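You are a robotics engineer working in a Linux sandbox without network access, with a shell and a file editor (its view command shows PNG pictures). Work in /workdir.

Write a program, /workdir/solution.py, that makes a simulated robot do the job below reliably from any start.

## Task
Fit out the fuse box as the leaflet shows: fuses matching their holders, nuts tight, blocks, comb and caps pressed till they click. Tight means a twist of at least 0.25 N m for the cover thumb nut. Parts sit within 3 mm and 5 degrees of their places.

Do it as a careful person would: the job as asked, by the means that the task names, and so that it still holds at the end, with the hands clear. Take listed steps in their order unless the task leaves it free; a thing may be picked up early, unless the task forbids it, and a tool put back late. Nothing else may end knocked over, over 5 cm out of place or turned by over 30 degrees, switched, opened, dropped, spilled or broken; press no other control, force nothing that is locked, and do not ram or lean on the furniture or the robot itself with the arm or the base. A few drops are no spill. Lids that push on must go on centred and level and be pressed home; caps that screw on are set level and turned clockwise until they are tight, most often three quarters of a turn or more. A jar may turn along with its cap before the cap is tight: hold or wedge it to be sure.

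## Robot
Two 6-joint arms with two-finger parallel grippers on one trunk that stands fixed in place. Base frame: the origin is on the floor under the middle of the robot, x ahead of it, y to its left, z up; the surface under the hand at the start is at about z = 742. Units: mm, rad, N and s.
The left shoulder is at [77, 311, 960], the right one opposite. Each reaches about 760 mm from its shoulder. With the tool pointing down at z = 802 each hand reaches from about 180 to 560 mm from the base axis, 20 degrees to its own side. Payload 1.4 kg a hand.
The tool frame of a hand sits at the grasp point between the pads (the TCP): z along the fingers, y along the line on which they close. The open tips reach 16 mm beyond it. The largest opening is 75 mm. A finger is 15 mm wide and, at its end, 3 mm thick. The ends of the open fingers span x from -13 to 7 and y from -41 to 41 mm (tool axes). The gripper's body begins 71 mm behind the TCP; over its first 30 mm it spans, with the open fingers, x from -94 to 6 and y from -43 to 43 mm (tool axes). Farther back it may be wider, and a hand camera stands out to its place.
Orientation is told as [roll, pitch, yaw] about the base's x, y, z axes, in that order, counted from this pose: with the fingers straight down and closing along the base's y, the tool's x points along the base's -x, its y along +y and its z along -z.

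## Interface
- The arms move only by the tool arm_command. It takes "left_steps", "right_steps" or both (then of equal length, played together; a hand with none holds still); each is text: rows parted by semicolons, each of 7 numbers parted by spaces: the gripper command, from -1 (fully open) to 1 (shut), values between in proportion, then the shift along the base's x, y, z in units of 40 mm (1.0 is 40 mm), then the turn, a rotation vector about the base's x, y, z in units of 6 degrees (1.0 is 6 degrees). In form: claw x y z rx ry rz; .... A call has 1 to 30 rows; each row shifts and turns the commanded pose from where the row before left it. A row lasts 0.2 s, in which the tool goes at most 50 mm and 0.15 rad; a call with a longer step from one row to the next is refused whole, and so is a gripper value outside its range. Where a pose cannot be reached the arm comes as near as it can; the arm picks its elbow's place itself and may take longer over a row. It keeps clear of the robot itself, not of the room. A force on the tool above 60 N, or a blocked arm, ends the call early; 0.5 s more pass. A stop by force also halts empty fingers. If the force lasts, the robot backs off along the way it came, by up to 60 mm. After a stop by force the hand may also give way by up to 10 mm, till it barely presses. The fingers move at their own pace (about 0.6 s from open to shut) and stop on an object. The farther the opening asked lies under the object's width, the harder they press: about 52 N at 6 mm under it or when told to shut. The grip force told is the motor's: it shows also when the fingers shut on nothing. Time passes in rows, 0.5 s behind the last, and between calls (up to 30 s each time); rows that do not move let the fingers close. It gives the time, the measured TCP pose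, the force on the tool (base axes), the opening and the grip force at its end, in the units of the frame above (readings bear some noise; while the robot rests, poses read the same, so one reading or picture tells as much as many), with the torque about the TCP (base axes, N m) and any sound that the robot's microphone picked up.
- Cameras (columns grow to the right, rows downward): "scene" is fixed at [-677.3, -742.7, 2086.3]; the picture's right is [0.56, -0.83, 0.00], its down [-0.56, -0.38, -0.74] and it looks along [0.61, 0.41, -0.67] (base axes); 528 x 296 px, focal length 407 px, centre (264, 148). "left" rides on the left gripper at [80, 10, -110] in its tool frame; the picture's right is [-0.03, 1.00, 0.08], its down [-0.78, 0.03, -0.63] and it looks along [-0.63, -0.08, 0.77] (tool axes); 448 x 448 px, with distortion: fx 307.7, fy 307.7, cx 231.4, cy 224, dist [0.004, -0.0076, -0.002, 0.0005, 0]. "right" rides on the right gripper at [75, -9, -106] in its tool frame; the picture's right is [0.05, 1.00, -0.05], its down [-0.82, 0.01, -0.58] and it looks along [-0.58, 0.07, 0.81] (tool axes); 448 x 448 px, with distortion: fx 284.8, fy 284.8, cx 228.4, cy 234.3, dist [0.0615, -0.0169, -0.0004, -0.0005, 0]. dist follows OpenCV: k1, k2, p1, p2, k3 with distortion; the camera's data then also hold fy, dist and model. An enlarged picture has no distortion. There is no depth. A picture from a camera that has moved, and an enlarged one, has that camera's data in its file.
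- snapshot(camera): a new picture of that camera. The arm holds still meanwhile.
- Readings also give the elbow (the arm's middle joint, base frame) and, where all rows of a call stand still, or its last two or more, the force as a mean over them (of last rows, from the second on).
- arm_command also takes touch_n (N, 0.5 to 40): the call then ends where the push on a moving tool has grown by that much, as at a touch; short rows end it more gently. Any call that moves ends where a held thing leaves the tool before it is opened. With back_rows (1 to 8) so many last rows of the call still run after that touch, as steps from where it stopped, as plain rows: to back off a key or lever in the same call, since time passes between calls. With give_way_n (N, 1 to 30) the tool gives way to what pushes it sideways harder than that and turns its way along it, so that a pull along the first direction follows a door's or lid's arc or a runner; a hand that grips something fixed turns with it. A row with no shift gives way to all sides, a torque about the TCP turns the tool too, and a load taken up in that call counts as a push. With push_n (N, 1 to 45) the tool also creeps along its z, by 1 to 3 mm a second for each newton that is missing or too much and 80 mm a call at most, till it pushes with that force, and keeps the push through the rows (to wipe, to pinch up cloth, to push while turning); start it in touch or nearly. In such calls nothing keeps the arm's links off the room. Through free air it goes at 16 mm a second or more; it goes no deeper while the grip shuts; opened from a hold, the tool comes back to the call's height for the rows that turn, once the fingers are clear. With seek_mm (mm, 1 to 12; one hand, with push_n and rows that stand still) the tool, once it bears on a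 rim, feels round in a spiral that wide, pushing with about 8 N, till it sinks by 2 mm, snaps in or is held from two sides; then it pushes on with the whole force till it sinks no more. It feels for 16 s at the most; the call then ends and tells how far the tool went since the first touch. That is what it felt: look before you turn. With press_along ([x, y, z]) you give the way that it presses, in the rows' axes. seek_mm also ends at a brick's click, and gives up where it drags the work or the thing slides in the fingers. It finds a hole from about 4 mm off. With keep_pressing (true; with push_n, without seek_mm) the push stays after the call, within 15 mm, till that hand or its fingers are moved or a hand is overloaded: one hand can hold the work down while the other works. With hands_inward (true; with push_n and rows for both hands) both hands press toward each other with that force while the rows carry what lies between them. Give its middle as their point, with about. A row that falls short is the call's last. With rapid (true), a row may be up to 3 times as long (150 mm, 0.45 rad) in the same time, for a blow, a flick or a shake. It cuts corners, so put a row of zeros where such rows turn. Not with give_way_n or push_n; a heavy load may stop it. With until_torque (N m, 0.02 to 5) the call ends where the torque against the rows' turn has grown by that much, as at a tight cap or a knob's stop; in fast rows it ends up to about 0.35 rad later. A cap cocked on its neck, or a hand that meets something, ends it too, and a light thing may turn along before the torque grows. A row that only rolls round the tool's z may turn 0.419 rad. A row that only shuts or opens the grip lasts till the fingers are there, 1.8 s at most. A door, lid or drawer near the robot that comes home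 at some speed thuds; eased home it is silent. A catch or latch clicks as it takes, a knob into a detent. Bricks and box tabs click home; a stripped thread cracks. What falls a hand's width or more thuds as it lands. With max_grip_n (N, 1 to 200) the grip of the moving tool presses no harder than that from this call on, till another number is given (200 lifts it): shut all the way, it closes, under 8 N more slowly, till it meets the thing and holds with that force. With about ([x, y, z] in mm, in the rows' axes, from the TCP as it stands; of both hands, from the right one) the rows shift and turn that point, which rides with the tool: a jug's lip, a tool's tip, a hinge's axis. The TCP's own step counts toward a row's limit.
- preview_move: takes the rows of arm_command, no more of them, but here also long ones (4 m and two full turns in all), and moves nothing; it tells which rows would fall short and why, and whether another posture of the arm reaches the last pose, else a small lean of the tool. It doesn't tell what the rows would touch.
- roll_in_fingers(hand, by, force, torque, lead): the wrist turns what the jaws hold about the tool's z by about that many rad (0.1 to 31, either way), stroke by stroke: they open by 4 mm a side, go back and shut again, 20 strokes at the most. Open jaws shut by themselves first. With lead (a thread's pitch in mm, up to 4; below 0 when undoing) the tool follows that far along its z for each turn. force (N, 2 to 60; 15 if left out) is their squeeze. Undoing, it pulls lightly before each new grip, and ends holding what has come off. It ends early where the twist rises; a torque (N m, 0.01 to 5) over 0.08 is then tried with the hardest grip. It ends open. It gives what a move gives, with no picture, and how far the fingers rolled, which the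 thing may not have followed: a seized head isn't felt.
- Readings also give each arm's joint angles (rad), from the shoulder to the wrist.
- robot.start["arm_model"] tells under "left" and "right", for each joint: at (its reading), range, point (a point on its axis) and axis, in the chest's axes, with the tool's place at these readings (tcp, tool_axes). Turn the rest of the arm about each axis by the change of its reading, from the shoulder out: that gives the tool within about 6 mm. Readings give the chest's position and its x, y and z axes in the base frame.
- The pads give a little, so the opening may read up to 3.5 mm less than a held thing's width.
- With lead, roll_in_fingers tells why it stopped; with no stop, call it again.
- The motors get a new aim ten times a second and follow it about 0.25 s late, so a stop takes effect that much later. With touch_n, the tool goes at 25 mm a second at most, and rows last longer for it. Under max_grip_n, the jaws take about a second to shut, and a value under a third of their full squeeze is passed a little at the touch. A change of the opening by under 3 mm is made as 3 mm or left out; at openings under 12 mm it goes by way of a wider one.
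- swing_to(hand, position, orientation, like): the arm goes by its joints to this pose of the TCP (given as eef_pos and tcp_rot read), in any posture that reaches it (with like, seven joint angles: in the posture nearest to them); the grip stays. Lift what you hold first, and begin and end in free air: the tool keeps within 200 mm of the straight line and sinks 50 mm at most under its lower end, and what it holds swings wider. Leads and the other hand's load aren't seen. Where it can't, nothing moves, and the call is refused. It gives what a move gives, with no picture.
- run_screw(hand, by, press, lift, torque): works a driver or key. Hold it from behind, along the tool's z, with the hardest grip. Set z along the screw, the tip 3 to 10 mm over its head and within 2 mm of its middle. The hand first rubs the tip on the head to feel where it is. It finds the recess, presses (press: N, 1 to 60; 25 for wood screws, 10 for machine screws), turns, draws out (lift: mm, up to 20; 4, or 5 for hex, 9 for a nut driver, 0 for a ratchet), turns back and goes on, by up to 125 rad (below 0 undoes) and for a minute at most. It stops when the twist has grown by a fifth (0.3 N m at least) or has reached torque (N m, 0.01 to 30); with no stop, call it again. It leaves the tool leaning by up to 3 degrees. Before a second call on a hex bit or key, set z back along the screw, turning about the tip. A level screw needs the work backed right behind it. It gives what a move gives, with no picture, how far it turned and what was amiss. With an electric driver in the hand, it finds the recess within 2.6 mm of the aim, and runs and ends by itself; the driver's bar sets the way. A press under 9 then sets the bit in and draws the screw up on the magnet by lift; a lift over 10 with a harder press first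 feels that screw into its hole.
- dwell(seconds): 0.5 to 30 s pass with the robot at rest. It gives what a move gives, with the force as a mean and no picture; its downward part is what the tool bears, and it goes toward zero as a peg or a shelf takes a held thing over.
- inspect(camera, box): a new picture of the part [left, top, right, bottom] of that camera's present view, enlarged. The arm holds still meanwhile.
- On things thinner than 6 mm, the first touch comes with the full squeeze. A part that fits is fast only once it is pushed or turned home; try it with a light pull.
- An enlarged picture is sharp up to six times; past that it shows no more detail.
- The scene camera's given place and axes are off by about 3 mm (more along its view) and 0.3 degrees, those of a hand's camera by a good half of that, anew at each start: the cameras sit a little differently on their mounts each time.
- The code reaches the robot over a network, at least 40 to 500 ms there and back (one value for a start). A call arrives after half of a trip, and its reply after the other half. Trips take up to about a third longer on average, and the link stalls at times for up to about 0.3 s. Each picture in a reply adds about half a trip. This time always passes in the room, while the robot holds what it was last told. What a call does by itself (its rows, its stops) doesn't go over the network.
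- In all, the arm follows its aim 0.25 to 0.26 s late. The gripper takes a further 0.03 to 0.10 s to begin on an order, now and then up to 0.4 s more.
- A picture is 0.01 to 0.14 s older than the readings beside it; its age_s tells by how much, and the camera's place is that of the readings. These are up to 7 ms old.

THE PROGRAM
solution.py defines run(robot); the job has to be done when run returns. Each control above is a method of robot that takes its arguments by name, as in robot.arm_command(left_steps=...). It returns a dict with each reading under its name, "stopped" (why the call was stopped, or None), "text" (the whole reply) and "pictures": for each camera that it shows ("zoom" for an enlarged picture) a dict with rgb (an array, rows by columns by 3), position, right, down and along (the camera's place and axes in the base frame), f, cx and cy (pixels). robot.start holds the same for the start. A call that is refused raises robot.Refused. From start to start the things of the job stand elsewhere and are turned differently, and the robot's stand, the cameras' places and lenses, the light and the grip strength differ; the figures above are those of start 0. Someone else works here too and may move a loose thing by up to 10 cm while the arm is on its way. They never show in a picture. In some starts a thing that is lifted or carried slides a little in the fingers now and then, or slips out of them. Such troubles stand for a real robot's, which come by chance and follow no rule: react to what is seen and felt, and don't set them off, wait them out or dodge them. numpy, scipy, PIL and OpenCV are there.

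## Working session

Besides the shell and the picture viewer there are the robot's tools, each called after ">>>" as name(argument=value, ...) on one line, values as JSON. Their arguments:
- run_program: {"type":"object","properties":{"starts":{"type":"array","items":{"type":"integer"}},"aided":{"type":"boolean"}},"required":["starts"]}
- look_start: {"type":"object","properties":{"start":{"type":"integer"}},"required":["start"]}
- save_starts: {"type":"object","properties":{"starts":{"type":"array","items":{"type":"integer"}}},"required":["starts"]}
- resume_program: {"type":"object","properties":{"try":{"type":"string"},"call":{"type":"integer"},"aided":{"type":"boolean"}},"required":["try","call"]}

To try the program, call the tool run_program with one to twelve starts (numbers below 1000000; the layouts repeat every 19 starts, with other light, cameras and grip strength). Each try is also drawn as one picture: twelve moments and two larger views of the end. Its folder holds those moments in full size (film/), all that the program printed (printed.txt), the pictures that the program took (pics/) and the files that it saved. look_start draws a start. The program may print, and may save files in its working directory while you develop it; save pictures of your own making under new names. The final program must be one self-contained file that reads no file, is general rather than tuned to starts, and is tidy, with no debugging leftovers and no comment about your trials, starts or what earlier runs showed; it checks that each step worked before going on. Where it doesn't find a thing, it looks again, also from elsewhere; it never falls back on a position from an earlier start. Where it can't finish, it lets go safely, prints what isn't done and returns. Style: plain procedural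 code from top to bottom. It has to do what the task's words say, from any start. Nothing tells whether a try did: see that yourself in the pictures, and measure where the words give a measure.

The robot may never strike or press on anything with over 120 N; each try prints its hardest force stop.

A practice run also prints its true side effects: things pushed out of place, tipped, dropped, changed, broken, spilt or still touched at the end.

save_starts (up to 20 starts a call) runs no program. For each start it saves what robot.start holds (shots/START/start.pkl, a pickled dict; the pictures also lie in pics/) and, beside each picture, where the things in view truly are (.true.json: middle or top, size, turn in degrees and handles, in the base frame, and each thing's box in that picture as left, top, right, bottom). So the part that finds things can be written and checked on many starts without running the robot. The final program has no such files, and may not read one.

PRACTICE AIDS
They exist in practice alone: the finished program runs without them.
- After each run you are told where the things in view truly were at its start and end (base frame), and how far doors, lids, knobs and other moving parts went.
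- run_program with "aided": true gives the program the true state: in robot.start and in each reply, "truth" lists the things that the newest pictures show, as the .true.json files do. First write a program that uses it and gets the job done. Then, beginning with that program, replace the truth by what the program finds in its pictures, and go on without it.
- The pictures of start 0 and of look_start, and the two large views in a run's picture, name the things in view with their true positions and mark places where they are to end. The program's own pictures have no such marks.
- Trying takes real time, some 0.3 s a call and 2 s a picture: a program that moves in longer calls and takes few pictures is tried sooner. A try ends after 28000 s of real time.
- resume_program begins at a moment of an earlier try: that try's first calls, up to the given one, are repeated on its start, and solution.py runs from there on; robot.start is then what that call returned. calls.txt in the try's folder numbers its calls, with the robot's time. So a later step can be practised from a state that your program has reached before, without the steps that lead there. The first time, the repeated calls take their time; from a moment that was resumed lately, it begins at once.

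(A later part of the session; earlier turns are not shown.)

>>> run_program(starts=[399,400,401,402,403,404,405,406,407,409,423,427], aided=true)

```text
start 399: the program ran to its end; ended at 2992 s after 1798 calls; force stops 0; side effects: none; picture: runs/051_start399/film.png
truly, at the start (base frame, mm): blue cartridge fuse middle [261.0, 94.0, 761.0], turned -180.0 degrees; red cartridge fuse middle [489.0, 199.0, 761.0], turned 162.0 degrees; green cartridge fuse middle [432.0, 102.0, 761.0], turned 7.0 degrees; yellow cartridge fuse middle [516.0, 254.0, 761.0], turned -91.0 degrees; fuse box cover middle [516.0, -317.0, 765.0], turned -105.0 degrees; blue fuse holder middle [341.0, 170.0, 753.0], turned -3.0 degrees; fuse cap middle [419.0, -169.0, 753.0], turned 125.0 degrees; red fuse holder middle [413.0, 289.0, 753.0], turned -28.0 degrees; green fuse holder middle [613.0, 391.0, 753.0], turned 39.0 degrees; fuse cap middle [338.0, -144.0, 753.0], turned -1.0 degrees; yellow fuse holder middle [397.0, 25.0, 753.0], turned -1.0 degrees; fuse cap middle [324.0, -280.0, 753.0], turned 19.0 degrees; isolator block middle [494.0, 139.0, 774.0], turned -99.0 degrees; busbar comb middle [708.0, 251.0, 747.0], turned 75.0 degrees; cover thumb nut middle [395.0, -278.0, 749.0], turned -25.0 degrees; cover thumb nut middle [442.0, -458.0, 749.0], turned 48.0 degrees
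truly, at the end (base frame, mm): red cartridge fuse middle [541.0, -57.0, 817.0], turned 110.0 degrees; fuse box cover middle [543.0, -51.0, 811.0], turned -96.0 degrees; blue fuse holder middle [545.0, -35.0, 795.0], turned -96.0 degrees; fuse cap middle [542.0, -57.0, 834.0], turned -51.0 degrees; red fuse holder middle [542.0, -57.0, 795.0], turned -96.0 degrees; fuse cap middle [537.0, -102.0, 834.0], turned -110.0 degrees; green fuse holder middle [540.0, -80.0, 795.0], turned -96.0 degrees; fuse cap middle [545.0, -35.0, 834.0], turned -153.0 degrees; yellow fuse holder middle [537.0, -102.0, 795.0], turned -96.0 degrees; fuse cap middle [540.0, -80.0, 834.0], turned -48.0 degrees; isolator block middle [547.0, -5.0, 800.0], turned -96.0 degrees; busbar comb middle [580.0, -58.0, 802.0], turned -96.0 degrees; cover thumb nut middle [552.0, 37.0, 828.0], turned 14.0 degrees; cover thumb nut middle [534.0, -138.0, 828.0], turned 44.0 degrees
1798 0

start 400: the program ran to its end; ended at 2492 s after 1638 calls; force stops 0; side effects: none; picture: runs/051_start400/film.png
truly, at the start (base frame, mm): blue cartridge fuse middle [575.0, 506.0, 754.0], turned 88.0 degrees; red cartridge fuse middle [351.0, 164.0, 754.0], turned 94.0 degrees; green cartridge fuse middle [373.0, 309.0, 754.0], turned 36.0 degrees; yellow cartridge fuse middle [528.0, 420.0, 754.0], turned -110.0 degrees; fuse box cover middle [543.0, -195.0, 758.0], turned -77.0 degrees; blue fuse holder middle [459.0, 473.0, 745.0], turned -92.0 degrees; fuse cap middle [457.0, -249.0, 745.0], turned 135.0 degrees; red fuse holder middle [436.0, 368.0, 745.0], turned 96.0 degrees; fuse cap middle [382.0, 184.0, 745.0], turned 81.0 degrees; green fuse holder middle [268.0, 365.0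, 745.0], turned 174.0 degrees; fuse cap middle [466.0, -402.0, 745.0], turned -6.0 degrees; yellow fuse holder middle [614.0, 569.0, 745.0], turned -79.0 degrees; fuse cap middle [379.0, -44.0, 745.0], turned -69.0 degrees; isolator block middle [488.0, 275.0, 767.0], turned -108.0 degrees; busbar comb middle [731.0, 316.0, 739.0], turned 59.0 degrees; cover thumb nut middle [363.0, -251.0, 741.0], turned -57.0 degrees
truly, at the end (base frame, mm): blue cartridge fuse middle [518.0, 101.0, 812.0], turned 67.0 degrees; red cartridge fuse middle [521.0, 79.0, 812.0], turned -31.0 degrees; green cartridge fuse middle [523.0, 55.0, 812.0], turned -61.0 degrees; yellow cartridge fuse middle [526.0, 32.0, 812.0], turned -132.0 degrees; fuse box cover middle [521.0, 87.0, 806.0], turned -83.0 degrees; blue fuse holder middle [518.0, 102.0, 789.0], turned -83.0 degrees; fuse cap middle [524.0, 55.0, 829.0], turned -28.0 degrees; red fuse holder middle [521.0, 78.0, 789.0], turned -83.0 degrees; fuse cap middle [526.0, 31.0, 829.0], turned 59.0 degrees; green fuse holder middle [524.0, 55.0, 789.0], turned -83.0 degrees; fuse cap middle [521.0, 78.0, 829.0], turned 36.0 degrees; yellow fuse holder middle [526.0, 31.0, 789.0], turned -83.0 degrees; fuse cap middle [518.0, 102.0, 829.0], turned 131.0 degrees; isolator block middle [515.0, 133.0, 794.0], turned -83.0 degrees; busbar comb middle [560.0, 87.0, 797.0], turned -84.0 degrees; cover thumb nut middle [509.0, 176.0, 823.0], turned 26.0 degrees
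1638 0

start 401: the program ran to its end; ended at 3974 s after 2570 calls; force stops 0; side effects: none; picture: runs/051_start401/film.png
truly, at the start (base frame, mm): blue cartridge fuse middle [466.0, 400.0, 754.0], turned -46.0 degrees; red cartridge fuse middle [444.0, 589.0, 754.0], turned -2.0 degrees; green cartridge fuse middle [418.0, 646.0, 754.0], turned -116.0 degrees; yellow cartridge fuse middle [289.0, 185.0, 754.0], turned 39.0 degrees; fuse box cover middle [530.0, -151.0, 758.0], turned -79.0 degrees; blue fuse holder middle [413.0, 466.0, 762.0], turned -77.0 degrees; fuse cap middle [631.0, 232.0, 746.0], turned 128.0 degrees; red fuse holder middle [442.0, 316.0, 762.0], turned -53.0 degrees; fuse cap middle [644.0, 2.0, 746.0], turned -54.0 degrees; green fuse holder middle [576.0, 547.0, 746.0], turned -81.0 degrees; fuse cap middle [366.0, -207.0, 746.0], turned -3.0 degrees; yellow fuse holder middle [308.0, 539.0, 746.0], turned -58.0 degrees; fuse cap middle [497.0, -313.0, 746.0], turned 67.0 degrees; isolator block middle [283.0, 373.0, 753.0], turned 78.0 degrees; busbar comb middle [691.0, 450.0, 740.0], turned -3.0 degrees; cover thumb nut middle [376.0, -78.0, 742.0], turned 99.0 degrees
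truly, at the end (base frame, mm): blue cartridge fuse middle [509.0, 137.0, 809.0], turned -89.0 degrees; yellow cartridge fuse middle [516.0, 71.0, 809.0], turned -30.0 degrees; fuse box cover middle [511.0, 122.0, 803.0], turned -83.0 degrees; blue fuse holder middle [509.0, 136.0, 787.0], turned -83.0 degrees; fuse cap middle [517.0, 70.0, 826.0], turned 68.0 degrees; red fuse holder middle [512.0, 114.0, 787.0], turned -83.0 degrees; fuse cap middle [514.0, 92.0, 826.0], turned 37.0 degrees; green fuse holder middle [514.0, 92.0, 787.0], turned -83.0 degrees; fuse cap middle [511.0, 114.0, 826.0], turned -15.0 degrees; yellow fuse holder middle [517.0, 70.0, 787.0], turned -83.0 degrees; fuse cap middle [509.0, 136.0, 826.0], turned 84.0 degrees; isolator block middle [505.0, 165.0, 792.0], turned -83.0 degrees; cover thumb nut middle [500.0, 206.0, 819.0], turned 133.0 degrees; cover thumb nut middle [521.0, 36.0, 819.0], turned 80.0 degrees
2570 3

start 402: the program ran to its end; ended at 2314 s after 1627 calls; force stops 0; side effects: none; picture: runs/051_start402/film.png
truly, at the start (base frame, mm): blue cartridge fuse middle [473.0, 571.0, 755.0], turned -36.0 degrees; green cartridge fuse middle [426.0, 455.0, 755.0], turned 8.0 degrees; yellow cartridge fuse middle [412.0, 397.0, 755.0], turned -107.0 degrees; fuse box cover middle [609.0, -160.0, 759.0], turned -84.0 degrees; blue fuse holder middle [339.0, 527.0, 747.0], turned -3.0 degrees; fuse cap middle [717.0, -71.0, 746.0], turned -124.0 degrees; red fuse holder middle [420.0, 306.0, 747.0], turned 2.0 degrees; fuse cap middle [741.0, -273.0, 746.0], turned -118.0 degrees; green fuse holder middle [436.0, 81.0, 747.0], turned 138.0 degrees; yellow fuse holder middle [670.0,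 605.0, 747.0], turned -149.0 degrees; fuse cap middle [440.0, -301.0, 746.0], turned 118.0 degrees; isolator block middle [520.0, 297.0, 768.0], turned -98.0 degrees; busbar comb middle [506.0, 408.0, 741.0], turned 143.0 degrees; cover thumb nut middle [586.0, -302.0, 743.0], turned -44.0 degrees; cover thumb nut middle [479.0, -46.0, 743.0], turned -47.0 degrees
truly, at the end (base frame, mm): blue cartridge fuse middle [590.0, 122.0, 811.0], turned 67.0 degrees; green cartridge fuse middle [581.0, 77.0, 811.0], turned -92.0 degrees; yellow cartridge fuse middle [577.0, 55.0, 811.0], turned 112.0 degrees; fuse box cover middle [588.0, 107.0, 805.0], turned -100.0 degrees; blue fuse holder middle [590.0, 122.0, 788.0], turned -100.0 degrees; fuse cap middle [577.0, 54.0, 828.0], turned -77.0 degrees; red fuse holder middle [586.0, 99.0, 788.0], turned -100.0 degrees; fuse cap middle [586.0, 100.0, 827.0], turned -28.0 degrees; green fuse holder middle [582.0, 77.0, 788.0], turned -100.0 degrees; fuse cap middle [582.0, 77.0, 827.0], turned -89.0 degrees; yellow fuse holder middle [577.0, 55.0, 789.0], turned -100.0 degrees; fuse cap middle [590.0, 122.0, 827.0], turned 92.0 degrees; isolator block middle [595.0, 151.0, 793.0], turned -100.0 degrees; busbar comb middle [624.0, 96.0, 796.0], turned -100.0 degrees; cover thumb nut middle [572.0, 21.0, 821.0], turned 148.0 degrees; cover thumb nut middle [603.0, 192.0, 821.0], turned -34.0 degrees
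1627 0

start 403: the program ran to its end; ended at 2494 s after 1737 calls; force stops 1, the hardest at 60 N; side effects: none; picture: runs/051_start403/film.png
truly, at the start (base frame, mm): blue cartridge fuse middle [466.0, 159.0, 754.0], turned -42.0 degrees; red cartridge fuse middle [722.0, -9.0, 754.0], turned 8.0 degrees; green cartridge fuse middle [601.0, 433.0, 754.0], turned 56.0 degrees; yellow cartridge fuse middle [556.0, 411.0, 754.0], turned -49.0 degrees; fuse box cover middle [580.0, -353.0, 758.0], turned -88.0 degrees; blue fuse holder middle [475.0, 246.0, 746.0], turned -176.0 degrees; fuse cap middle [430.0, -451.0, 746.0], turned -124.0 degrees; red fuse holder middle [446.0, 520.0, 746.0], turned 100.0 degrees; fuse cap middle [477.0, -222.0, 746.0], turned -153.0 degrees; green fuse holder middle [304.0, 306.0, 746.0], turned -128.0 degrees; fuse cap middle [325.0, -197.0, 746.0], turned -29.0 degrees; yellow fuse holder middle [767.0, 249.0, 746.0], turned 162.0 degrees; fuse cap middle [607.0, -219.0, 746.0], turned 101.0 degrees; isolator block middle [382.0, -51.0, 753.0], turned -7.0 degrees; busbar comb middle [328.0, 125.0, 741.0], turned 35.0 degrees; cover thumb nut middle [328.0, -255.0, 743.0], turned 123.0 degrees
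truly, at the end (base frame, mm): blue cartridge fuse middle [575.0, -19.0, 807.0], turned -16.0 degrees; green cartridge fuse middle [574.0, -62.0, 807.0], turned 26.0 degrees; yellow cartridge fuse middle [574.0, -83.0, 807.0], turned -107.0 degrees; fuse box cover middle [576.0, -34.0, 801.0], turned -91.0 degrees; blue fuse holder middle [575.0, -19.0, 786.0], turned -91.0 degrees; fuse cap middle [574.0, -83.0, 822.0], turned 127.0 degrees; red fuse holder middle [575.0, -41.0, 786.0], turned -91.0 degrees; fuse cap middle [575.0, -41.0, 822.0], turned 55.0 degrees; green fuse holder middle [575.0, -62.0, 785.0], turned -91.0 degrees; fuse cap middle [575.0, -19.0, 822.0], turned -105.0 degrees; yellow fuse holder middle [574.0, -83.0, 785.0], turned -91.0 degrees; fuse cap middle [575.0, -62.0, 822.0], turned -177.0 degrees; isolator block middle [575.0, 8.0, 790.0], turned -90.0 degrees; busbar comb middle [611.0, -37.0, 793.0], turned -91.0 degrees; cover thumb nut middle [576.0, 48.0, 816.0], turned -124.0 degrees; cover thumb nut middle [574.0, -115.0, 816.0], turned -91.0 degrees
1737 5

start 404: the program ran to its end; ended at 2644 s after 1773 calls; force stops 0; side effects: none; picture: runs/051_start404/film.png
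truly, at the start (base frame, mm): blue cartridge fuse middle [733.0, 16.0, 757.0], turned -9.0 degrees; red cartridge fuse middle [492.0, 129.0, 757.0], turned -172.0 degrees; green cartridge fuse middle [456.0, 78.0, 757.0], turned -96.0 degrees; yellow cartridge fuse middle [394.0, 99.0, 757.0], turned 77.0 degrees; fuse box cover middle [668.0, -246.0, 761.0], turned -89.0 degrees; blue fuse holder middle [413.0, -9.0, 749.0], turned 0.0 degrees; fuse cap middle [393.0, -211.0, 749.0], turned -148.0 degrees; red fuse holder middle [552.0, 258.0, 765.0], turned -40.0 degrees; fuse cap middle [579.0, -382.0, 749.0], turned 7.0 degrees; green fuse holder middle [575.0, 362.0, 749.0], turned 9.0 degrees; fuse cap middle [527.0, -289.0, 749.0], turned 71.0 degrees; yellow fuse holder middle [382.0, 236.0, 749.0], turned 22.0 degrees; fuse cap middle [416.0, -132.0, 749.0], turned 152.0 degrees; isolator block middle [441.0, 401.0, 756.0], turned 136.0 degrees; busbar comb middle [785.0, 381.0, 744.0], turned 86.0 degrees; cover thumb nut middle [714.0, -407.0, 745.0], turned -53.0 degrees
truly, at the end (base frame, mm): blue cartridge fuse middle [607.0, 47.0, 811.0], turned -158.0 degrees; red cartridge fuse middle [607.0, 26.0, 811.0], turned -67.0 degrees; green cartridge fuse middle [608.0, 5.0, 811.0], turned 100.0 degrees; yellow cartridge fuse middle [607.0, -17.0, 811.0], turned -174.0 degrees; fuse box cover middle [608.0, 32.0, 805.0], turned -89.0 degrees; blue fuse holder middle [608.0, 47.0, 789.0], turned -89.0 degrees; fuse cap middle [608.0, 26.0, 827.0], turned 48.0 degrees; red fuse holder middle [608.0, 26.0, 789.0], turned -89.0 degrees; fuse cap middle [608.0, -18.0, 827.0], turned -166.0 degrees; green fuse holder middle [608.0, 4.0, 789.0], turned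 -89.0 degrees; fuse cap middle [608.0, 4.0, 827.0], turned 77.0 degrees; yellow fuse holder middle [608.0, -18.0, 789.0], turned -89.0 degrees; fuse cap middle [608.0, 47.0, 827.0], turned 134.0 degrees; isolator block middle [607.0, 76.0, 794.0], turned -89.0 degrees; busbar comb middle [644.0, 29.0, 797.0], turned -90.0 degrees; cover thumb nut middle [608.0, -51.0, 821.0], turned 37.0 degrees
1773 0

start 405: the program ran to its end; ended at 3165 s after 1723 calls; force stops 1, the hardest at 75 N; side effects: none; picture: runs/051_start405/film.png
truly, at the start (base frame, mm): blue cartridge fuse middle [673.0, 128.0, 758.0], turned -53.0 degrees; red cartridge fuse middle [638.0, 451.0, 758.0], turned -80.0 degrees; green cartridge fuse middle [482.0, 462.0, 758.0], turned -132.0 degrees; yellow cartridge fuse middle [316.0, 428.0, 758.0], turned -157.0 degrees; fuse box cover middle [547.0, -213.0, 761.0], turned -83.0 degrees; blue fuse holder middle [407.0, 320.0, 749.0], turned -101.0 degrees; fuse cap middle [382.0, -352.0, 749.0], turned 175.0 degrees; red fuse holder middle [364.0, -6.0, 749.0], turned -11.0 degrees; fuse cap middle [407.0, -193.0, 749.0], turned -40.0 degrees; green fuse holder middle [287.0, 322.0, 749.0], turned -173.0 degrees; fuse cap middle [341.0, -150.0, 749.0], turned 174.0 degrees; yellow fuse holder middle [624.0, 502.0, 749.0], turned -89.0 degrees; fuse cap middle [690.0, -429.0, 749.0], turned 179.0 degrees; isolator block middle [360.0, 192.0, 770.0], turned -83.0 degrees; busbar comb middle [415.0, 411.0, 744.0], turned -179.0 degrees; cover thumb nut middle [660.0, -97.0, 746.0], turned -155.0 degrees
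truly, at the end (base frame, mm): blue cartridge fuse middle [531.0, 65.0, 812.0], turned -136.0 degrees; red cartridge fuse middle [531.0, 44.0, 812.0], turned 134.0 degrees; fuse box cover middle [533.0, 51.0, 806.0], turned -91.0 degrees; blue fuse holder middle [532.0, 65.0, 790.0], turned -91.0 degrees; fuse cap middle [532.0, 21.0, 828.0], turned 178.0 degrees; red fuse holder middle [532.0, 43.0, 790.0], turned -91.0 degrees; fuse cap middle [532.0, 65.0, 828.0], turned 47.0 degrees; green fuse holder middle [532.0, 21.0, 790.0], turned -91.0 degrees; fuse cap middle [532.0, 43.0, 828.0], turned 153.0 degrees; yellow fuse holder middle [531.0, 0.0, 790.0], turned -91.0 degrees; fuse cap middle [531.0, 0.0, 828.0], turned -116.0 degrees; isolator block middle [533.0, 94.0, 795.0], turned -91.0 degrees; busbar comb middle [569.0, 46.0, 797.0], turned -91.0 degrees; cover thumb nut middle [534.0, 135.0, 822.0], turned -167.0 degrees; cover thumb nut middle [530.0, -34.0, 822.0], turned -154.0 degrees
1723 1

start 406: the program ran to its end; ended at 2538 s after 1698 calls; force stops 0; side effects: none; picture: runs/051_start406/film.png
truly, at the start (base frame, mm): blue cartridge fuse middle [411.0, 314.0, 753.0], turned 104.0 degrees; red cartridge fuse middle [568.0, 489.0, 753.0], turned -47.0 degrees; fuse box cover middle [582.0, -302.0, 757.0], turned -87.0 degrees; blue fuse holder middle [507.0, 354.0, 746.0], turned -33.0 degrees; fuse cap middle [481.0, -445.0, 745.0], turned 18.0 degrees; red fuse holder middle [482.0, 190.0, 761.0], turned -89.0 degrees; fuse cap middle [417.0, -284.0, 745.0], turned -110.0 degrees; green fuse holder middle [321.0, 315.0, 746.0], turned -120.0 degrees; fuse cap middle [356.0, -63.0, 745.0], turned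 -3.0 degrees; yellow fuse holder middle [485.0, 258.0, 761.0], turned -112.0 degrees; fuse cap middle [240.0, -378.0, 745.0], turned 106.0 degrees; isolator block middle [321.0, 48.0, 752.0], turned 164.0 degrees; busbar comb middle [713.0, 166.0, 740.0], turned 85.0 degrees; cover thumb nut middle [477.0, -380.0, 742.0], turned 126.0 degrees; cover thumb nut middle [330.0, -328.0, 742.0], turned 22.0 degrees; fuse box base middle [506.0, -34.0, 778.0], turned -114.0 degrees
truly, at the end (base frame, mm): blue cartridge fuse middle [504.0, -21.0, 805.0], turned 21.0 degrees; red cartridge fuse middle [496.0, -39.0, 805.0], turned -98.0 degrees; fuse box cover middle [499.0, -33.0, 799.0], turned -114.0 degrees; blue fuse holder middle [504.0, -21.0, 784.0], turned -114.0 degrees; fuse cap middle [487.0, -59.0, 820.0], turned 99.0 degrees; red fuse holder middle [496.0, -39.0, 784.0], turned -114.0 degrees; fuse cap middle [496.0, -39.0, 820.0], turned 11.0 degrees; green fuse holder middle [488.0, -58.0, 784.0], turned -114.0 degrees; fuse cap middle [504.0, -21.0, 820.0], turned -83.0 degrees; yellow fuse holder middle [479.0, -77.0, 784.0], turned -114.0 degrees; fuse cap middle [479.0, -77.0, 820.0], turned -52.0 degrees; isolator block middle [516.0, 4.0, 788.0], turned -114.0 degrees; cover thumb nut middle [467.0, -106.0, 814.0], turned 103.0 degrees; cover thumb nut middle [531.0, 39.0, 814.0], turned -40.0 degrees
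1698 2

start 407: the program ran to its end; ended at 2638 s after 1846 calls; force stops 0; side effects: none; picture: runs/051_start407/film.png
truly, at the start (base frame, mm): blue cartridge fuse middle [485.0, 189.0, 759.0], turned -123.0 degrees; red cartridge fuse middle [754.0, 245.0, 759.0], turned 173.0 degrees; yellow cartridge fuse middle [459.0, 144.0, 759.0], turned 46.0 degrees; fuse box cover middle [579.0, -288.0, 763.0], turned 89.0 degrees; blue fuse holder middle [484.0, 270.0, 752.0], turned -86.0 degrees; fuse cap middle [369.0, -67.0, 751.0], turned -5.0 degrees; red fuse holder middle [333.0, 34.0, 752.0], turned -58.0 degrees; fuse cap middle [352.0, -408.0, 751.0], turned -93.0 degrees; green fuse holder middle [357.0, 128.0, 752.0], turned -24.0 degrees; fuse cap middle [411.0, -332.0, 751.0], turned 60.0 degrees; yellow fuse holder middle [364.0, 368.0, 752.0], turned -32.0 degrees; fuse cap middle [347.0, -318.0, 751.0], turned 55.0 degrees; isolator block middle [748.0, 167.0, 758.0], turned -89.0 degrees; busbar comb middle [278.0, 202.0, 746.0], turned -44.0 degrees; cover thumb nut middle [381.0, -237.0, 748.0], turned 12.0 degrees; cover thumb nut middle [439.0, -239.0, 748.0], turned -106.0 degrees
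truly, at the end (base frame, mm): blue cartridge fuse middle [544.0, 13.0, 811.0], turned -122.0 degrees; yellow cartridge fuse middle [526.0, -46.0, 811.0], turned -17.0 degrees; fuse box cover middle [542.0, 0.0, 805.0], turned -107.0 degrees; blue fuse holder middle [545.0, 13.0, 790.0], turned -107.0 degrees; fuse cap middle [545.0, 13.0, 826.0], turned 128.0 degrees; red fuse holder middle [539.0, -7.0, 790.0], turned -107.0 degrees; fuse cap middle [527.0, -46.0, 826.0], turned -103.0 degrees; green fuse holder middle [533.0, -27.0, 790.0], turned -107.0 degrees; fuse cap middle [533.0, -27.0, 826.0], turned -77.0 degrees; yellow fuse holder middle [527.0, -46.0, 790.0], turned -107.0 degrees; fuse cap middle [539.0, -7.0, 826.0], turned -11.0 degrees; isolator block middle [553.0, 39.0, 794.0], turned -107.0 degrees; busbar comb middle [573.0, -14.0, 797.0], turned -107.0 degrees; cover thumb nut middle [564.0, 76.0, 820.0], turned -146.0 degrees; cover thumb nut middle [517.0, -77.0, 822.0], turned 48.0 degrees
1846 2

start 409: the program ran to its end; ended at 2172 s after 1524 calls; force stops 0; side effects: none; picture: runs/051_start409/film.png
truly, at the start (base frame, mm): blue cartridge fuse middle [443.0, 184.0, 758.0], turned -99.0 degrees; red cartridge fuse middle [440.0, 147.0, 758.0], turned -121.0 degrees; green cartridge fuse middle [598.0, 105.0, 758.0], turned -86.0 degrees; yellow cartridge fuse middle [384.0, -169.0, 758.0], turned 21.0 degrees; fuse box cover middle [528.0, -295.0, 762.0], turned -76.0 degrees; blue fuse holder middle [300.0, 2.0, 750.0], turned 27.0 degrees; fuse cap middle [613.0, -184.0, 750.0], turned 59.0 degrees; red fuse holder middle [338.0, 147.0, 766.0], turned -97.0 degrees; fuse cap middle [327.0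, -79.0, 750.0], turned -89.0 degrees; green fuse holder middle [299.0, 245.0, 750.0], turned 55.0 degrees; fuse cap middle [289.0, -195.0, 750.0], turned -4.0 degrees; yellow fuse holder middle [601.0, 458.0, 750.0], turned 161.0 degrees; fuse cap middle [224.0, -346.0, 750.0], turned -160.0 degrees; isolator block middle [343.0, 397.0, 757.0], turned -66.0 degrees; busbar comb middle [684.0, 288.0, 745.0], turned -75.0 degrees; cover thumb nut middle [316.0, -226.0, 747.0], turned 65.0 degrees
truly, at the end (base frame, mm): blue cartridge fuse middle [495.0, -26.0, 809.0], turned -78.0 degrees; red cartridge fuse middle [497.0, -47.0, 809.0], turned 13.0 degrees; green cartridge fuse middle [499.0, -67.0, 809.0], turned 14.0 degrees; fuse box cover middle [497.0, -39.0, 804.0], turned -84.0 degrees; blue fuse holder middle [495.0, -26.0, 789.0], turned -84.0 degrees; fuse cap middle [495.0, -26.0, 824.0], turned 118.0 degrees; red fuse holder middle [497.0, -46.0, 789.0], turned -84.0 degrees; fuse cap middle [499.0, -67.0, 824.0], turned 108.0 degrees; green fuse holder middle [499.0, -67.0, 789.0], turned -84.0 degrees; fuse cap middle [502.0, -87.0, 824.0], turned -80.0 degrees; yellow fuse holder middle [502.0, -87.0, 789.0], turned -84.0 degrees; fuse cap middle [497.0, -46.0, 824.0], turned 56.0 degrees; isolator block middle [492.0, 1.0, 793.0], turned -84.0 degrees; cover thumb nut middle [505.0, -119.0, 818.0], turned 119.0 degrees; cover thumb nut middle [488.0, 39.0, 818.0], turned -168.0 degrees
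1524 0

start 423: the program ran to its end; ended at 2872 s after 1982 calls; force stops 1, the hardest at 60 N; side effects: none; picture: runs/051_start423/film.png
truly, at the start (base frame, mm): blue cartridge fuse middle [733.0, 16.0, 757.0], turned -9.0 degrees; red cartridge fuse middle [492.0, 129.0, 757.0], turned -172.0 degrees; green cartridge fuse middle [456.0, 78.0, 757.0], turned -96.0 degrees; yellow cartridge fuse middle [394.0, 99.0, 757.0], turned 77.0 degrees; fuse box cover middle [668.0, -246.0, 761.0], turned -89.0 degrees; blue fuse holder middle [413.0, -9.0, 749.0], turned 0.0 degrees; fuse cap middle [393.0, -211.0, 749.0], turned -148.0 degrees; red fuse holder middle [552.0, 258.0, 765.0], turned -40.0 degrees; fuse cap middle [579.0, -382.0, 749.0], turned 7.0 degrees; green fuse holder middle [575.0, 362.0, 749.0], turned 9.0 degrees; yellow fuse holder middle [382.0, 236.0, 749.0], turned 22.0 degrees; fuse cap middle [416.0, -132.0, 749.0], turned 152.0 degrees; isolator block middle [441.0, 401.0, 756.0], turned 136.0 degrees; busbar comb middle [785.0, 381.0, 744.0], turned 86.0 degrees; cover thumb nut middle [514.0, -166.0, 745.0], turned 64.0 degrees; fuse box base middle [601.0, 22.0, 783.0], turned -92.0 degrees
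truly, at the end (base frame, mm): blue cartridge fuse middle [587.0, 52.0, 811.0], turned -149.0 degrees; red cartridge fuse middle [588.0, 32.0, 811.0], turned -67.0 degrees; green cartridge fuse middle [591.0, 10.0, 811.0], turned 82.0 degrees; yellow cartridge fuse middle [593.0, -12.0, 811.0], turned -98.0 degrees; fuse box cover middle [589.0, 39.0, 805.0], turned -84.0 degrees; blue fuse holder middle [587.0, 53.0, 789.0], turned -83.0 degrees; fuse cap middle [594.0, -12.0, 827.0], turned 67.0 degrees; red fuse holder middle [589.0, 31.0, 789.0], turned -83.0 degrees; fuse cap middle [589.0, 31.0, 827.0], turned -161.0 degrees; green fuse holder middle [592.0, 10.0, 789.0], turned -83.0 degrees; fuse cap middle [592.0, 10.0, 827.0], turned -84.0 degrees; yellow fuse holder middle [594.0, -12.0, 789.0], turned -83.0 degrees; fuse cap middle [587.0, 53.0, 827.0], turned -131.0 degrees; isolator block middle [584.0, 81.0, 794.0], turned -83.0 degrees; cover thumb nut middle [599.0, -45.0, 821.0], turned 72.0 degrees; cover thumb nut middle [579.0, 121.0, 821.0], turned -119.0 degrees
1982 3

start 427: the program ran to its end; ended at 3027 s after 2002 calls; force stops 0; side effects: none; picture: runs/051_start427/film.png
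truly, at the start (base frame, mm): blue cartridge fuse middle [446.0, 204.0, 757.0], turned -54.0 degrees; red cartridge fuse middle [718.0, 393.0, 757.0], turned -163.0 degrees; green cartridge fuse middle [465.0, 340.0, 757.0], turned -19.0 degrees; yellow cartridge fuse middle [572.0, 265.0, 757.0], turned 43.0 degrees; fuse box cover middle [596.0, -255.0, 761.0], turned -102.0 degrees; blue fuse holder middle [386.0, 376.0, 748.0], turned -2.0 degrees; fuse cap middle [414.0, -99.0, 748.0], turned 169.0 degrees; red fuse holder middle [401.0, -8.0, 748.0], turned -14.0 degrees; fuse cap middle [580.0, -397.0, 748.0], turned 165.0 degrees; green fuse holder middle [484.0, 237.0, 748.0], turned 26.0 degrees; fuse cap middle [629.0, -475.0, 748.0], turned -167.0 degrees; yellow fuse holder middle [535.0, 548.0, 748.0], turned 73.0 degrees; fuse cap middle [529.0, -447.0, 748.0], turned -32.0 degrees; isolator block middle [370.0, 159.0, 756.0], turned 15.0 degrees; busbar comb middle [772.0, 295.0, 742.0], turned -37.0 degrees; cover thumb nut middle [740.0, -73.0, 744.0], turned 41.0 degrees
truly, at the end (base frame, mm): blue cartridge fuse middle [566.0, 51.0, 814.0], turned -47.0 degrees; red cartridge fuse middle [569.0, 28.0, 814.0], turned -66.0 degrees; fuse box cover middle [569.0, 37.0, 808.0], turned -83.0 degrees; blue fuse holder middle [567.0, 51.0, 791.0], turned -82.0 degrees; fuse cap middle [567.0, 51.0, 831.0], turned 77.0 degrees; red fuse holder middle [570.0, 29.0, 791.0], turned -82.0 degrees; fuse cap middle [570.0, 28.0, 831.0], turned -1.0 degrees; green fuse holder middle [574.0, 6.0, 791.0], turned -82.0 degrees; fuse cap middle [574.0, 6.0, 831.0], turned -65.0 degrees; yellow fuse holder middle [576.0, -17.0, 791.0], turned -82.0 degrees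; fuse cap middle [576.0, -17.0, 831.0], turned -178.0 degrees; isolator block middle [563.0, 82.0, 796.0], turned -83.0 degrees; busbar comb middle [608.0, 38.0, 799.0], turned -82.0 degrees; cover thumb nut middle [581.0, -52.0, 825.0], turned 77.0 degrees; cover thumb nut middle [558.0, 125.0, 825.0], turned 119.0 degrees
2002 0
```

```bash
cd /workdir; for r in runs/051_*; do grep TROUBLE $r/log.txt | sed "s/^/${r: -3} /" | cut -c1-200; done; wc -l src/*.py
```

```text
401 1457  TROUBLE not found: green fuse @ fit_part deliver find_lost search 
401 1704  TROUBLE not found: green fuse @ fit_part deliver find_lost search 
401 2130  TROUBLE not found: green fuse @ fit_part deliver find_lost search 
403 378  TROUBLE stopped in row 5 (left hand): the held thing left the tool; the commanded pose is now the measured one @ fit_part deliver put_down come_over travel play 
403 406  TROUBLE stopped in row 1 (left hand): the held thing left the tool; the commanded pose is now the measured one @ fit_part deliver put_aside put_down come_over travel play 
403 434  TROUBLE stopped in row 1 (left hand): the held thing left the tool; the commanded pose is now the measured one @ fit_part deliver put_down come_over travel play 
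403 564  TROUBLE stopped in row 5 (left hand): the force on the tool passed its limit at 60 N (the readings are from after the stop); the commanded pose is now the measured one @ fit_part deliver moun
403 692  TROUBLE stopped in row 1 (right hand): the held thing left the tool; the commanded pose is now the measured one @ fit_part deliver put_aside put_down come_over travel play 
405 1614  TROUBLE stopped in row 2 (right hand): the force on the tool passed its limit at 75 N (the readings are from after the stop); the commanded pose is now the measured one @ fit_part deliver mo
406 255  TROUBLE the fingers closed to 0.0 mm, not on the comb @ make_room deliver pick_up close_on 
406 509  TROUBLE stopped in row 1 (left hand): the held thing left the tool; the commanded pose is now the measured one @ fit_part deliver mount come_over travel play 
407 1282  TROUBLE the nut is not down on the cover @ fit_part deliver mount secure 
407 1338  TROUBLE the nut is not down on the cover @ fit_part secure 
423 809  TROUBLE stopped in row 4 (left hand): the force on the tool passed its limit at 60 N (the readings are from after the stop); the commanded pose is now the measured one @ fit_part deliver moun
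423 885  TROUBLE stopped in row 4 (left hand): the held thing left the tool; the commanded pose is now the measured one @ fit_part deliver pick_up withdraw steer play 
423 1146  TROUBLE the arm did not get there @ fit_part deliver mount let_go set_opening play 
   184 src/a_kin.py
   153 src/b_shapes.py
   172 src/c_fit.py
   167 src/d_find.py
   177 src/e_calib.py
   166 src/f_move.py
   194 src/g_room.py
   215 src/h_survey.py
   245 src/i_plan.py
   205 src/j_hands.py
   259 src/k_mount.py
   221 src/l_job.py
  2358 total
```

```bash
cd /workdir; cat src/k_mount.py
```

```text
# ---------------------------------------------------------------------------
# Seating a part, with the other hand's camera watching from the side
# ---------------------------------------------------------------------------
# A part that sinks to within this height of its seat under a light push has found its way in
ENTERED = {"isolator": 6.5, "holder": 6.5, "comb": 7, "cover": 3, "nut": 7.5, "fuse": 14, "cap": 10}
# After each look: how far aside, and towards where (degrees), a part that bears on the rim of its seat is tried next
PECKS = ((1.2, (0, 120, 240)), (1.2, (60, 180, 300)), (2.1, (30, 150, 270)), (2.1, (90, 210, 330)))
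STROKE_STEP = 7.5 * DEG


def assembly(world):
    """The box and all that is seated in it, as the solids of one body. The cover has play, so it counts for less."""
    return solids_of(world.box) + [solid(apply(t.seat, s.corners), s.paint, s.trust * (0.3 if t.kind == "cover" else 1))
                                   for t in world.things if t.seat is not None for s in solids_of(t)]


def note_box(world, T):
    world.box.T = laid_flat(world, world.box, T)
    for thing in world.things:
        if thing.seat is not None:
            thing.T = world.box.T @ thing.seat


def find_box(world):
    """See where the box stands, though it may have been moved by a hand's width."""
    box, arm, solids = world.box, nearest_arm(world, centre_of(world.box)), assembly(world)
    moves = np.array(list(itertools.product(range(-120, 121, 12), range(-120, 121, 12), [0], range(-35, 36, 7))))
    poses, probes = box.T @ pose(rot(EZ, moves[:, 3] * DEG), moves[:, :3]), probes_on(solids, np.eye(4))
    for direction in ((-0.6, 0, 1), (-0.6, SIDE[arm.hand], 1), (-1.5, 0, 1)):
        look_from(world, arm, [centre_of(box)], direction, 360, box)
        look = with_tints([picture(world, arm)])
        guesses = [box.T, *poses[np.argsort(-colour_scores(look[0], probes, poses)[0])[:8]]]
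        fits = [fit_edges(look, solids, T, bodies_of(world, box), (0.1, 0.1, 5, 15, 15, 0.5), (12, 6, 3, 2)) for T in guesses]
        best = max(fits, key=lambda fit: fit.support)
        log(box, 'found', best.support, difference(box.T, best.T)[2:] / (DEG, 1, 1, 1), draw=(look, solids, best.T))
        if best.support > 0.5:
            return note_box(world, best.T)
    raise Trouble("not found: box")


def watch(world, arm, thing, seat):
    """Bring the other hand's camera to where it sees the part and its seat from another side than this hand's does."""
    observer = other_arm(world, arm)
    outline = outline_points(thing)
    outline = outline[outline[:, 2] < 15]
    points = np.concatenate([apply(T, outline[::len(outline) // count])
                             for T, count in ((thing.T, 18), (world.box.T @ seat, 6))])
    own = unit((true_camera(arm, arm.errors, arm.q)[:3, 3] - points.mean(0)) * (1, 1, thing.kind != "fuse"))

    def dislike(directions):
        return 2 * (directions @ own) ** 2 + 3 * (directions[:, 2] - 0.55) ** 2

    observer.opening = FULL_OPENING
    travel(world, observer, viewpoint(world, observer, points, dislike, 300 if thing.kind == "cover" else 220, thing))


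def measure(world, arms, thing, spread):
    """The box's pose and the part's as the first arm has them. Each camera takes its bearings from the box."""
    fixed, solids, points = assembly(world), solids_of(thing), corners_at(thing, thing.T)
    views, boxes = [], []
    for arm in arms:
        wide = close_up(world, arm, corners_at(world.box, world.box.T))
        views.append(close_up(world, arm, [*points, *(points - 15 * EZ)], 20 if thing.kind in ROUND else 15))
        boxes.append(fit_widely([wide, views[-1]], fixed, world.box.T, [(solids, thing.T)],
                                (0.3, 0.3, 0.8, 3, 3, 1.5), (5, 2.5, 1.2)))
        views[-1].camera = boxes[0].T @ inverse(boxes[-1].T) @ wide.camera
        views[-1].hiding = [(fixed, boxes[0].T)]  # dev
    fits = [fit(views, solids, thing.T, [(fixed, boxes[0].T)], spread, reaches, tool_pose(arms[0]))
            for fit, reaches in ((fit_widely, (5, 2.5, 1.2, 0.8)), (fit_edges, (1.2, 1.2, 0.8)))]
    part = max(fits, key=lambda fit: fit.support)
    if thing.kind in ROUND:
        part.T = part.T @ spin(EZ, -difference(thing.T, part.T)[2])
    log(thing, 'measure', *[b.support for b in boxes], *[difference(world.box.T, b.T)[2:] / (DEG, 1, 1, 1) for b in boxes], part.support, difference(thing.T, part.T) / (DEG, DEG, DEG, 1, 1, 1), draw=(views, solids, part.T))
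    if max(box.support for box in boxes) < 0.35:
        raise Trouble("the box is not where it was")
    note_box(world, max(boxes, key=lambda box: box.support * box.seen).T)
    return boxes[0].T, part


def line_up(world, arms, seat, height):
    """Bring the held part this high over its seat, as seen. Returns the tool's pose with the part on the seat."""
    arm, thing = arms[0], arms[0].held
    corners = corners_of(solids_of(thing))
    foot = corners[corners[:, 2] < 12] * (thing.kind not in ROUND)
    for rounds_left in (2, 1, 0):
        box, part = measure(world, arms, thing, IN_HAND_SPREAD)
        part.T = part.T if part.support > 0.48 else thing.T
        arm.grasp = inverse(part.T) @ tool_pose(arm)
        T = box @ seat @ arm.grasp
        off = apply(part.T, foot) - apply(box @ seat, foot + height * EZ)
        log(thing, 'off', difference(box @ seat, part.T) / (DEG, DEG, DEG, 1, 1, 1), world.settled[-1], true_off(world, thing, seat))
        if length(off * (1, 1, 0.3)).max() < 1.6 and part.T[:3, 2] @ box[:3, 2] > math.cos(2 * DEG) or not rounds_left:
            return T
        settle(world, arm, shift(height * EZ) @ T, 0.8, 5, inverse(arm.grasp)[:3, 3])


def height_over(arm, T):
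    return apply(tool_pose(arm), PAD_Z * EZ)[2] - apply(T, PAD_Z * EZ)[2]


def bear_down(world, arm, T, force):
    steer(world, arm, [T], 0.2, force, still=2)


def lower(world, arm, T):
    """Lower the hand towards T till it bears lightly on something. Returns the height that is left."""
    for height in spaced(height_over(arm, T), 0, 5)[1:]:
        steer(world, arm, [shift(height * EZ) @ T], 0.06)
        log(None, 'step', (apply(tool_pose(arm), PAD_Z * EZ) - apply(T, PAD_Z * EZ)) @ world.box.T[:3, :3], height)
        if height_over(arm, T) < height + 2.5:
            arm.bias = arm.bias + 0.4 * (joints_for(arm, shift(height_over(arm, T) * EZ) @ T)[0] - arm.q)
        else:
            bear_down(world, arm, shift(height * EZ) @ T, 3)
            if height_over(arm, T) > height + 2.5:
                break
    log(arm.held, 'lowered', (apply(tool_pose(arm), PAD_Z * EZ) - apply(T, PAD_Z * EZ)) @ world.box.T[:3, :3], arm.force)
    return height_over(arm, T)


def feel_in(world, arm, T, height, radius, angles):
    """Lower the held part into its seat; as long as it bears on the rim, lift it and try a little aside."""
    thing = arm.held
    for aside in (0 * EX, *(rot(EZ, np.multiply(angles, DEG)) @ (radius * EX))):
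        over = shift(aside + height * EZ) @ T
        settle(world, arm, over, 0.5 if thing.kind in ROUND else 0.8, 6, inverse(arm.grasp)[:3, 3])
        log(thing, 'peck', aside @ world.box.T[:3, :3], world.settled[-1], true_off(world, thing, inverse(world.box.T) @ T @ inverse(arm.grasp)))
        if lower(world, arm, shift(aside) @ T) < ENTERED[thing.kind] * world.size or thing.fast:
            return True
        log(thing, 'MISS', true_off(world, thing, inverse(world.box.T) @ T @ inverse(arm.grasp)))
        steer(world, arm, [over])
    return False


def press(world, arm):
    """Push the held part down harder and harder till it clicks."""
    T = tool_pose(arm)
    for force in (10, 18, 26, 34, 41, 47, 52):
        if not arm.held.fast:
            bear_down(world, arm, T, force)
            log(None, 'press', force, (tool_pose(arm)[:3, 3] - T[:3, 3]) @ world.box.T[:3, :3], arm.force, arm.gap)
    bear_down(world, arm, T, 2)
    return arm.held.fast


def longest_stroke(world, arm, nut):
    """The longest run of poses, clockwise and in the nut's frame, in which this arm can hold the nut."""
    grips = grips_of("nut", nut.size)
    poses = spin(EZ, -STROKE_STEP * np.arange(100)) @ grips.T[(grips.cost == 0) & (grips.T[:, 2, 2] < -0.7), None]
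    q, room = joints_for(arm, nut.T @ poses)
    free = (room > 0.1) & (clearance(arm, q, grips.width[0] + 10, surroundings(world, nut)) > 0)
    runs = ndimage.find_objects(ndimage.label(free, np.outer((0, 1, 0), (1, 1, 1)))[0])
    return max((poses[run][0] for run in runs), key=lambda stroke: -stroke[:, 2, 2].sum(), default=[])


def tighten(world, nut, seat):
    """Run a nut down its stud with a grip that slips once it is down, then pull it tight with the hardest grip.
    The hand bears down on the nut meanwhile, which keeps the box from turning along."""
    nut.T = world.box.T @ seat
    arm, stroke = max(((arm, longest_stroke(world, arm, nut)) for arm in world.arms), key=lambda option: len(option[1]))
    if len(stroke) < 6:
        raise Trouble("no hand has room to turn the nut")
    log(nut, 'stroke', arm.hand, len(stroke) * STROKE_STEP / DEG, math.acos(min(1, -stroke[0, 2, 2])) / DEG)
    arm.opening, twists = 40, [0] * 10
    come_over(world, arm, nut.T @ stroke[0], 20)
    path = measure(world, [arm], nut, [1] * 6)[0] @ seat @ stroke
    settle(world, arm, shift(20 * EZ) @ path[0], 1.2)
    while nut.turns < 14:
        snug = nut.turns > 9 or max(twists[-6:]) > 0.17
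        stride, push = (1, 18) if snug else (3, 18) if nut.turns > 4.5 else (11, 10)
        settle(world, arm, path[0], 1.5, 3)
        set_opening(world, arm, 0, max_grip_n=200 if snug else 25)
        if arm.gap < 20:
            break
        for steps in np.array_split(range(len(path)), math.ceil(len(path) / stride)):
            steer(world, arm, path[steps], 1, push, still=2)
            nut.turns += len(steps) * STROKE_STEP / (2 * math.pi)
            twists.append(arm.torque[2])
            nut.fast = snug and (twists[-1] > 0.46 or np.mean(twists[-10:]) > 0.24)
            if nut.fast or not snug and twists[-1] > 0.17:
                break
        log(nut, 'twists', nut.turns, 100 * np.array(twists[-(steps[-1] // stride + 1):]), true_off(world, nut, seat))
        steer(world, arm, path[steps[-1:]])
        let_go(world, arm, 10)
        if nut.fast:
            withdraw(world, arm)
            return arm
        steer(world, arm, path[steps[-1]::-1], 1)
    nut.turns = 0
    raise Trouble("the nut does not get tight")


def mount(world, arm, seat):
    thing, observer = arm.held, other_arm(world, arm)
    height = STRAIGHT[thing.kind] * world.size
    beside = shift(4 * (thing.kind == "holder") * EX) @ seat
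    come_over(world, arm, world.box.T @ beside @ arm.grasp, height)
    box, part = measure(world, [arm], thing, IN_HAND_SPREAD)
    if part.support > 0.55:
        arm.grasp = inverse(part.T) @ tool_pose(arm)
    steer(world, arm, way_up(world, arm, box @ beside @ arm.grasp, height + 6)[:0:-1])
    world.seating = thing
    for radius, angles in PECKS:
        watch(world, arm, thing, seat)
        T = line_up(world, [arm, observer], seat, height)
        if feel_in(world, arm, T, height, radius, angles):
            thing.fast |= thing.kind == "fuse"
            park(world, observer)
            if thing.kind not in CLICKING or press(world, arm):
                break
            steer(world, arm, [shift(height * EZ) @ T])
    else:
        raise Trouble(f"the {name_of(thing)} does not go home")
    let_go(world, arm, 4 if thing.kind == "comb" else 7)
    thing.T = world.box.T @ seat
    withdraw(world, arm)
    world.seating = None
    if not secure(world, arm, thing, seat):
        raise Trouble(f"the {name_of(thing)} is not on its seat")


def on_seat(world, arm, thing, seat, most_height):
    """Whether a part stands square on its seat, and no higher over it than this. In doubt, look from elsewhere too."""
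    best = Record(T=None, support=0.45)
    for direction in (None, (-1, 0, 0.8), (-0.5, SIDE[arm.hand], 0.8)):
        thing.T = world.box.T @ seat @ shift((most_height - 2.5) / 2 * EZ)
        if direction:
            look_from(world, arm, corners_at(thing, thing.T), direction, 220, thing)
        box, part = measure(world, [arm], thing, [2] * 6)
        tilt, off = np.split(difference(box @ seat, part.T), 2)
        if thing.kind in ROUND:
            sight = unit(apply(inverse(box @ seat), true_camera(arm, arm.errors, arm.q)[:3, 3]))
            off -= sight * np.clip(off[:2] @ sight[:2] / (sight[:2] @ sight[:2] + 0.2), -4, 4)
        log(thing, 'SEATED?', part.support, tilt / DEG, off)
        square = length(off[:2]) < 2.7 and off[2] < most_height and length(tilt[:2]) < 5 * DEG
        if square and part.support > (0.68 if thing.kind == "fuse" and not thing.fast else 0.4):
            return True
        best = max(best, part, key=lambda fit: fit.support)
    thing.T, thing.fast = best.T, False
    return False


def secure(world, arm, thing, seat):
    """Make sure that a part which was let go on its seat is there and fast. Returns False if it has to be fitted anew."""
    if thing.kind == "nut":
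        if not thing.turns and not on_seat(world, arm, thing, seat, ENTERED["nut"]):
            return False
        if not thing.fast:
            arm = tighten(world, thing, seat)
        if not on_seat(world, arm, thing, seat, 2.5):
            raise Trouble("the nut is not down on the cover")
    elif not (thing.kind in CLICKING and thing.fast):
        if not on_seat(world, arm, thing, seat, 2.5) or thing.kind in CLICKING:
            return False
    thing.seat = seat
    log(thing, 'DONE', true_off(world, thing, seat))
    note_box(world, world.box.T)
    return True
```

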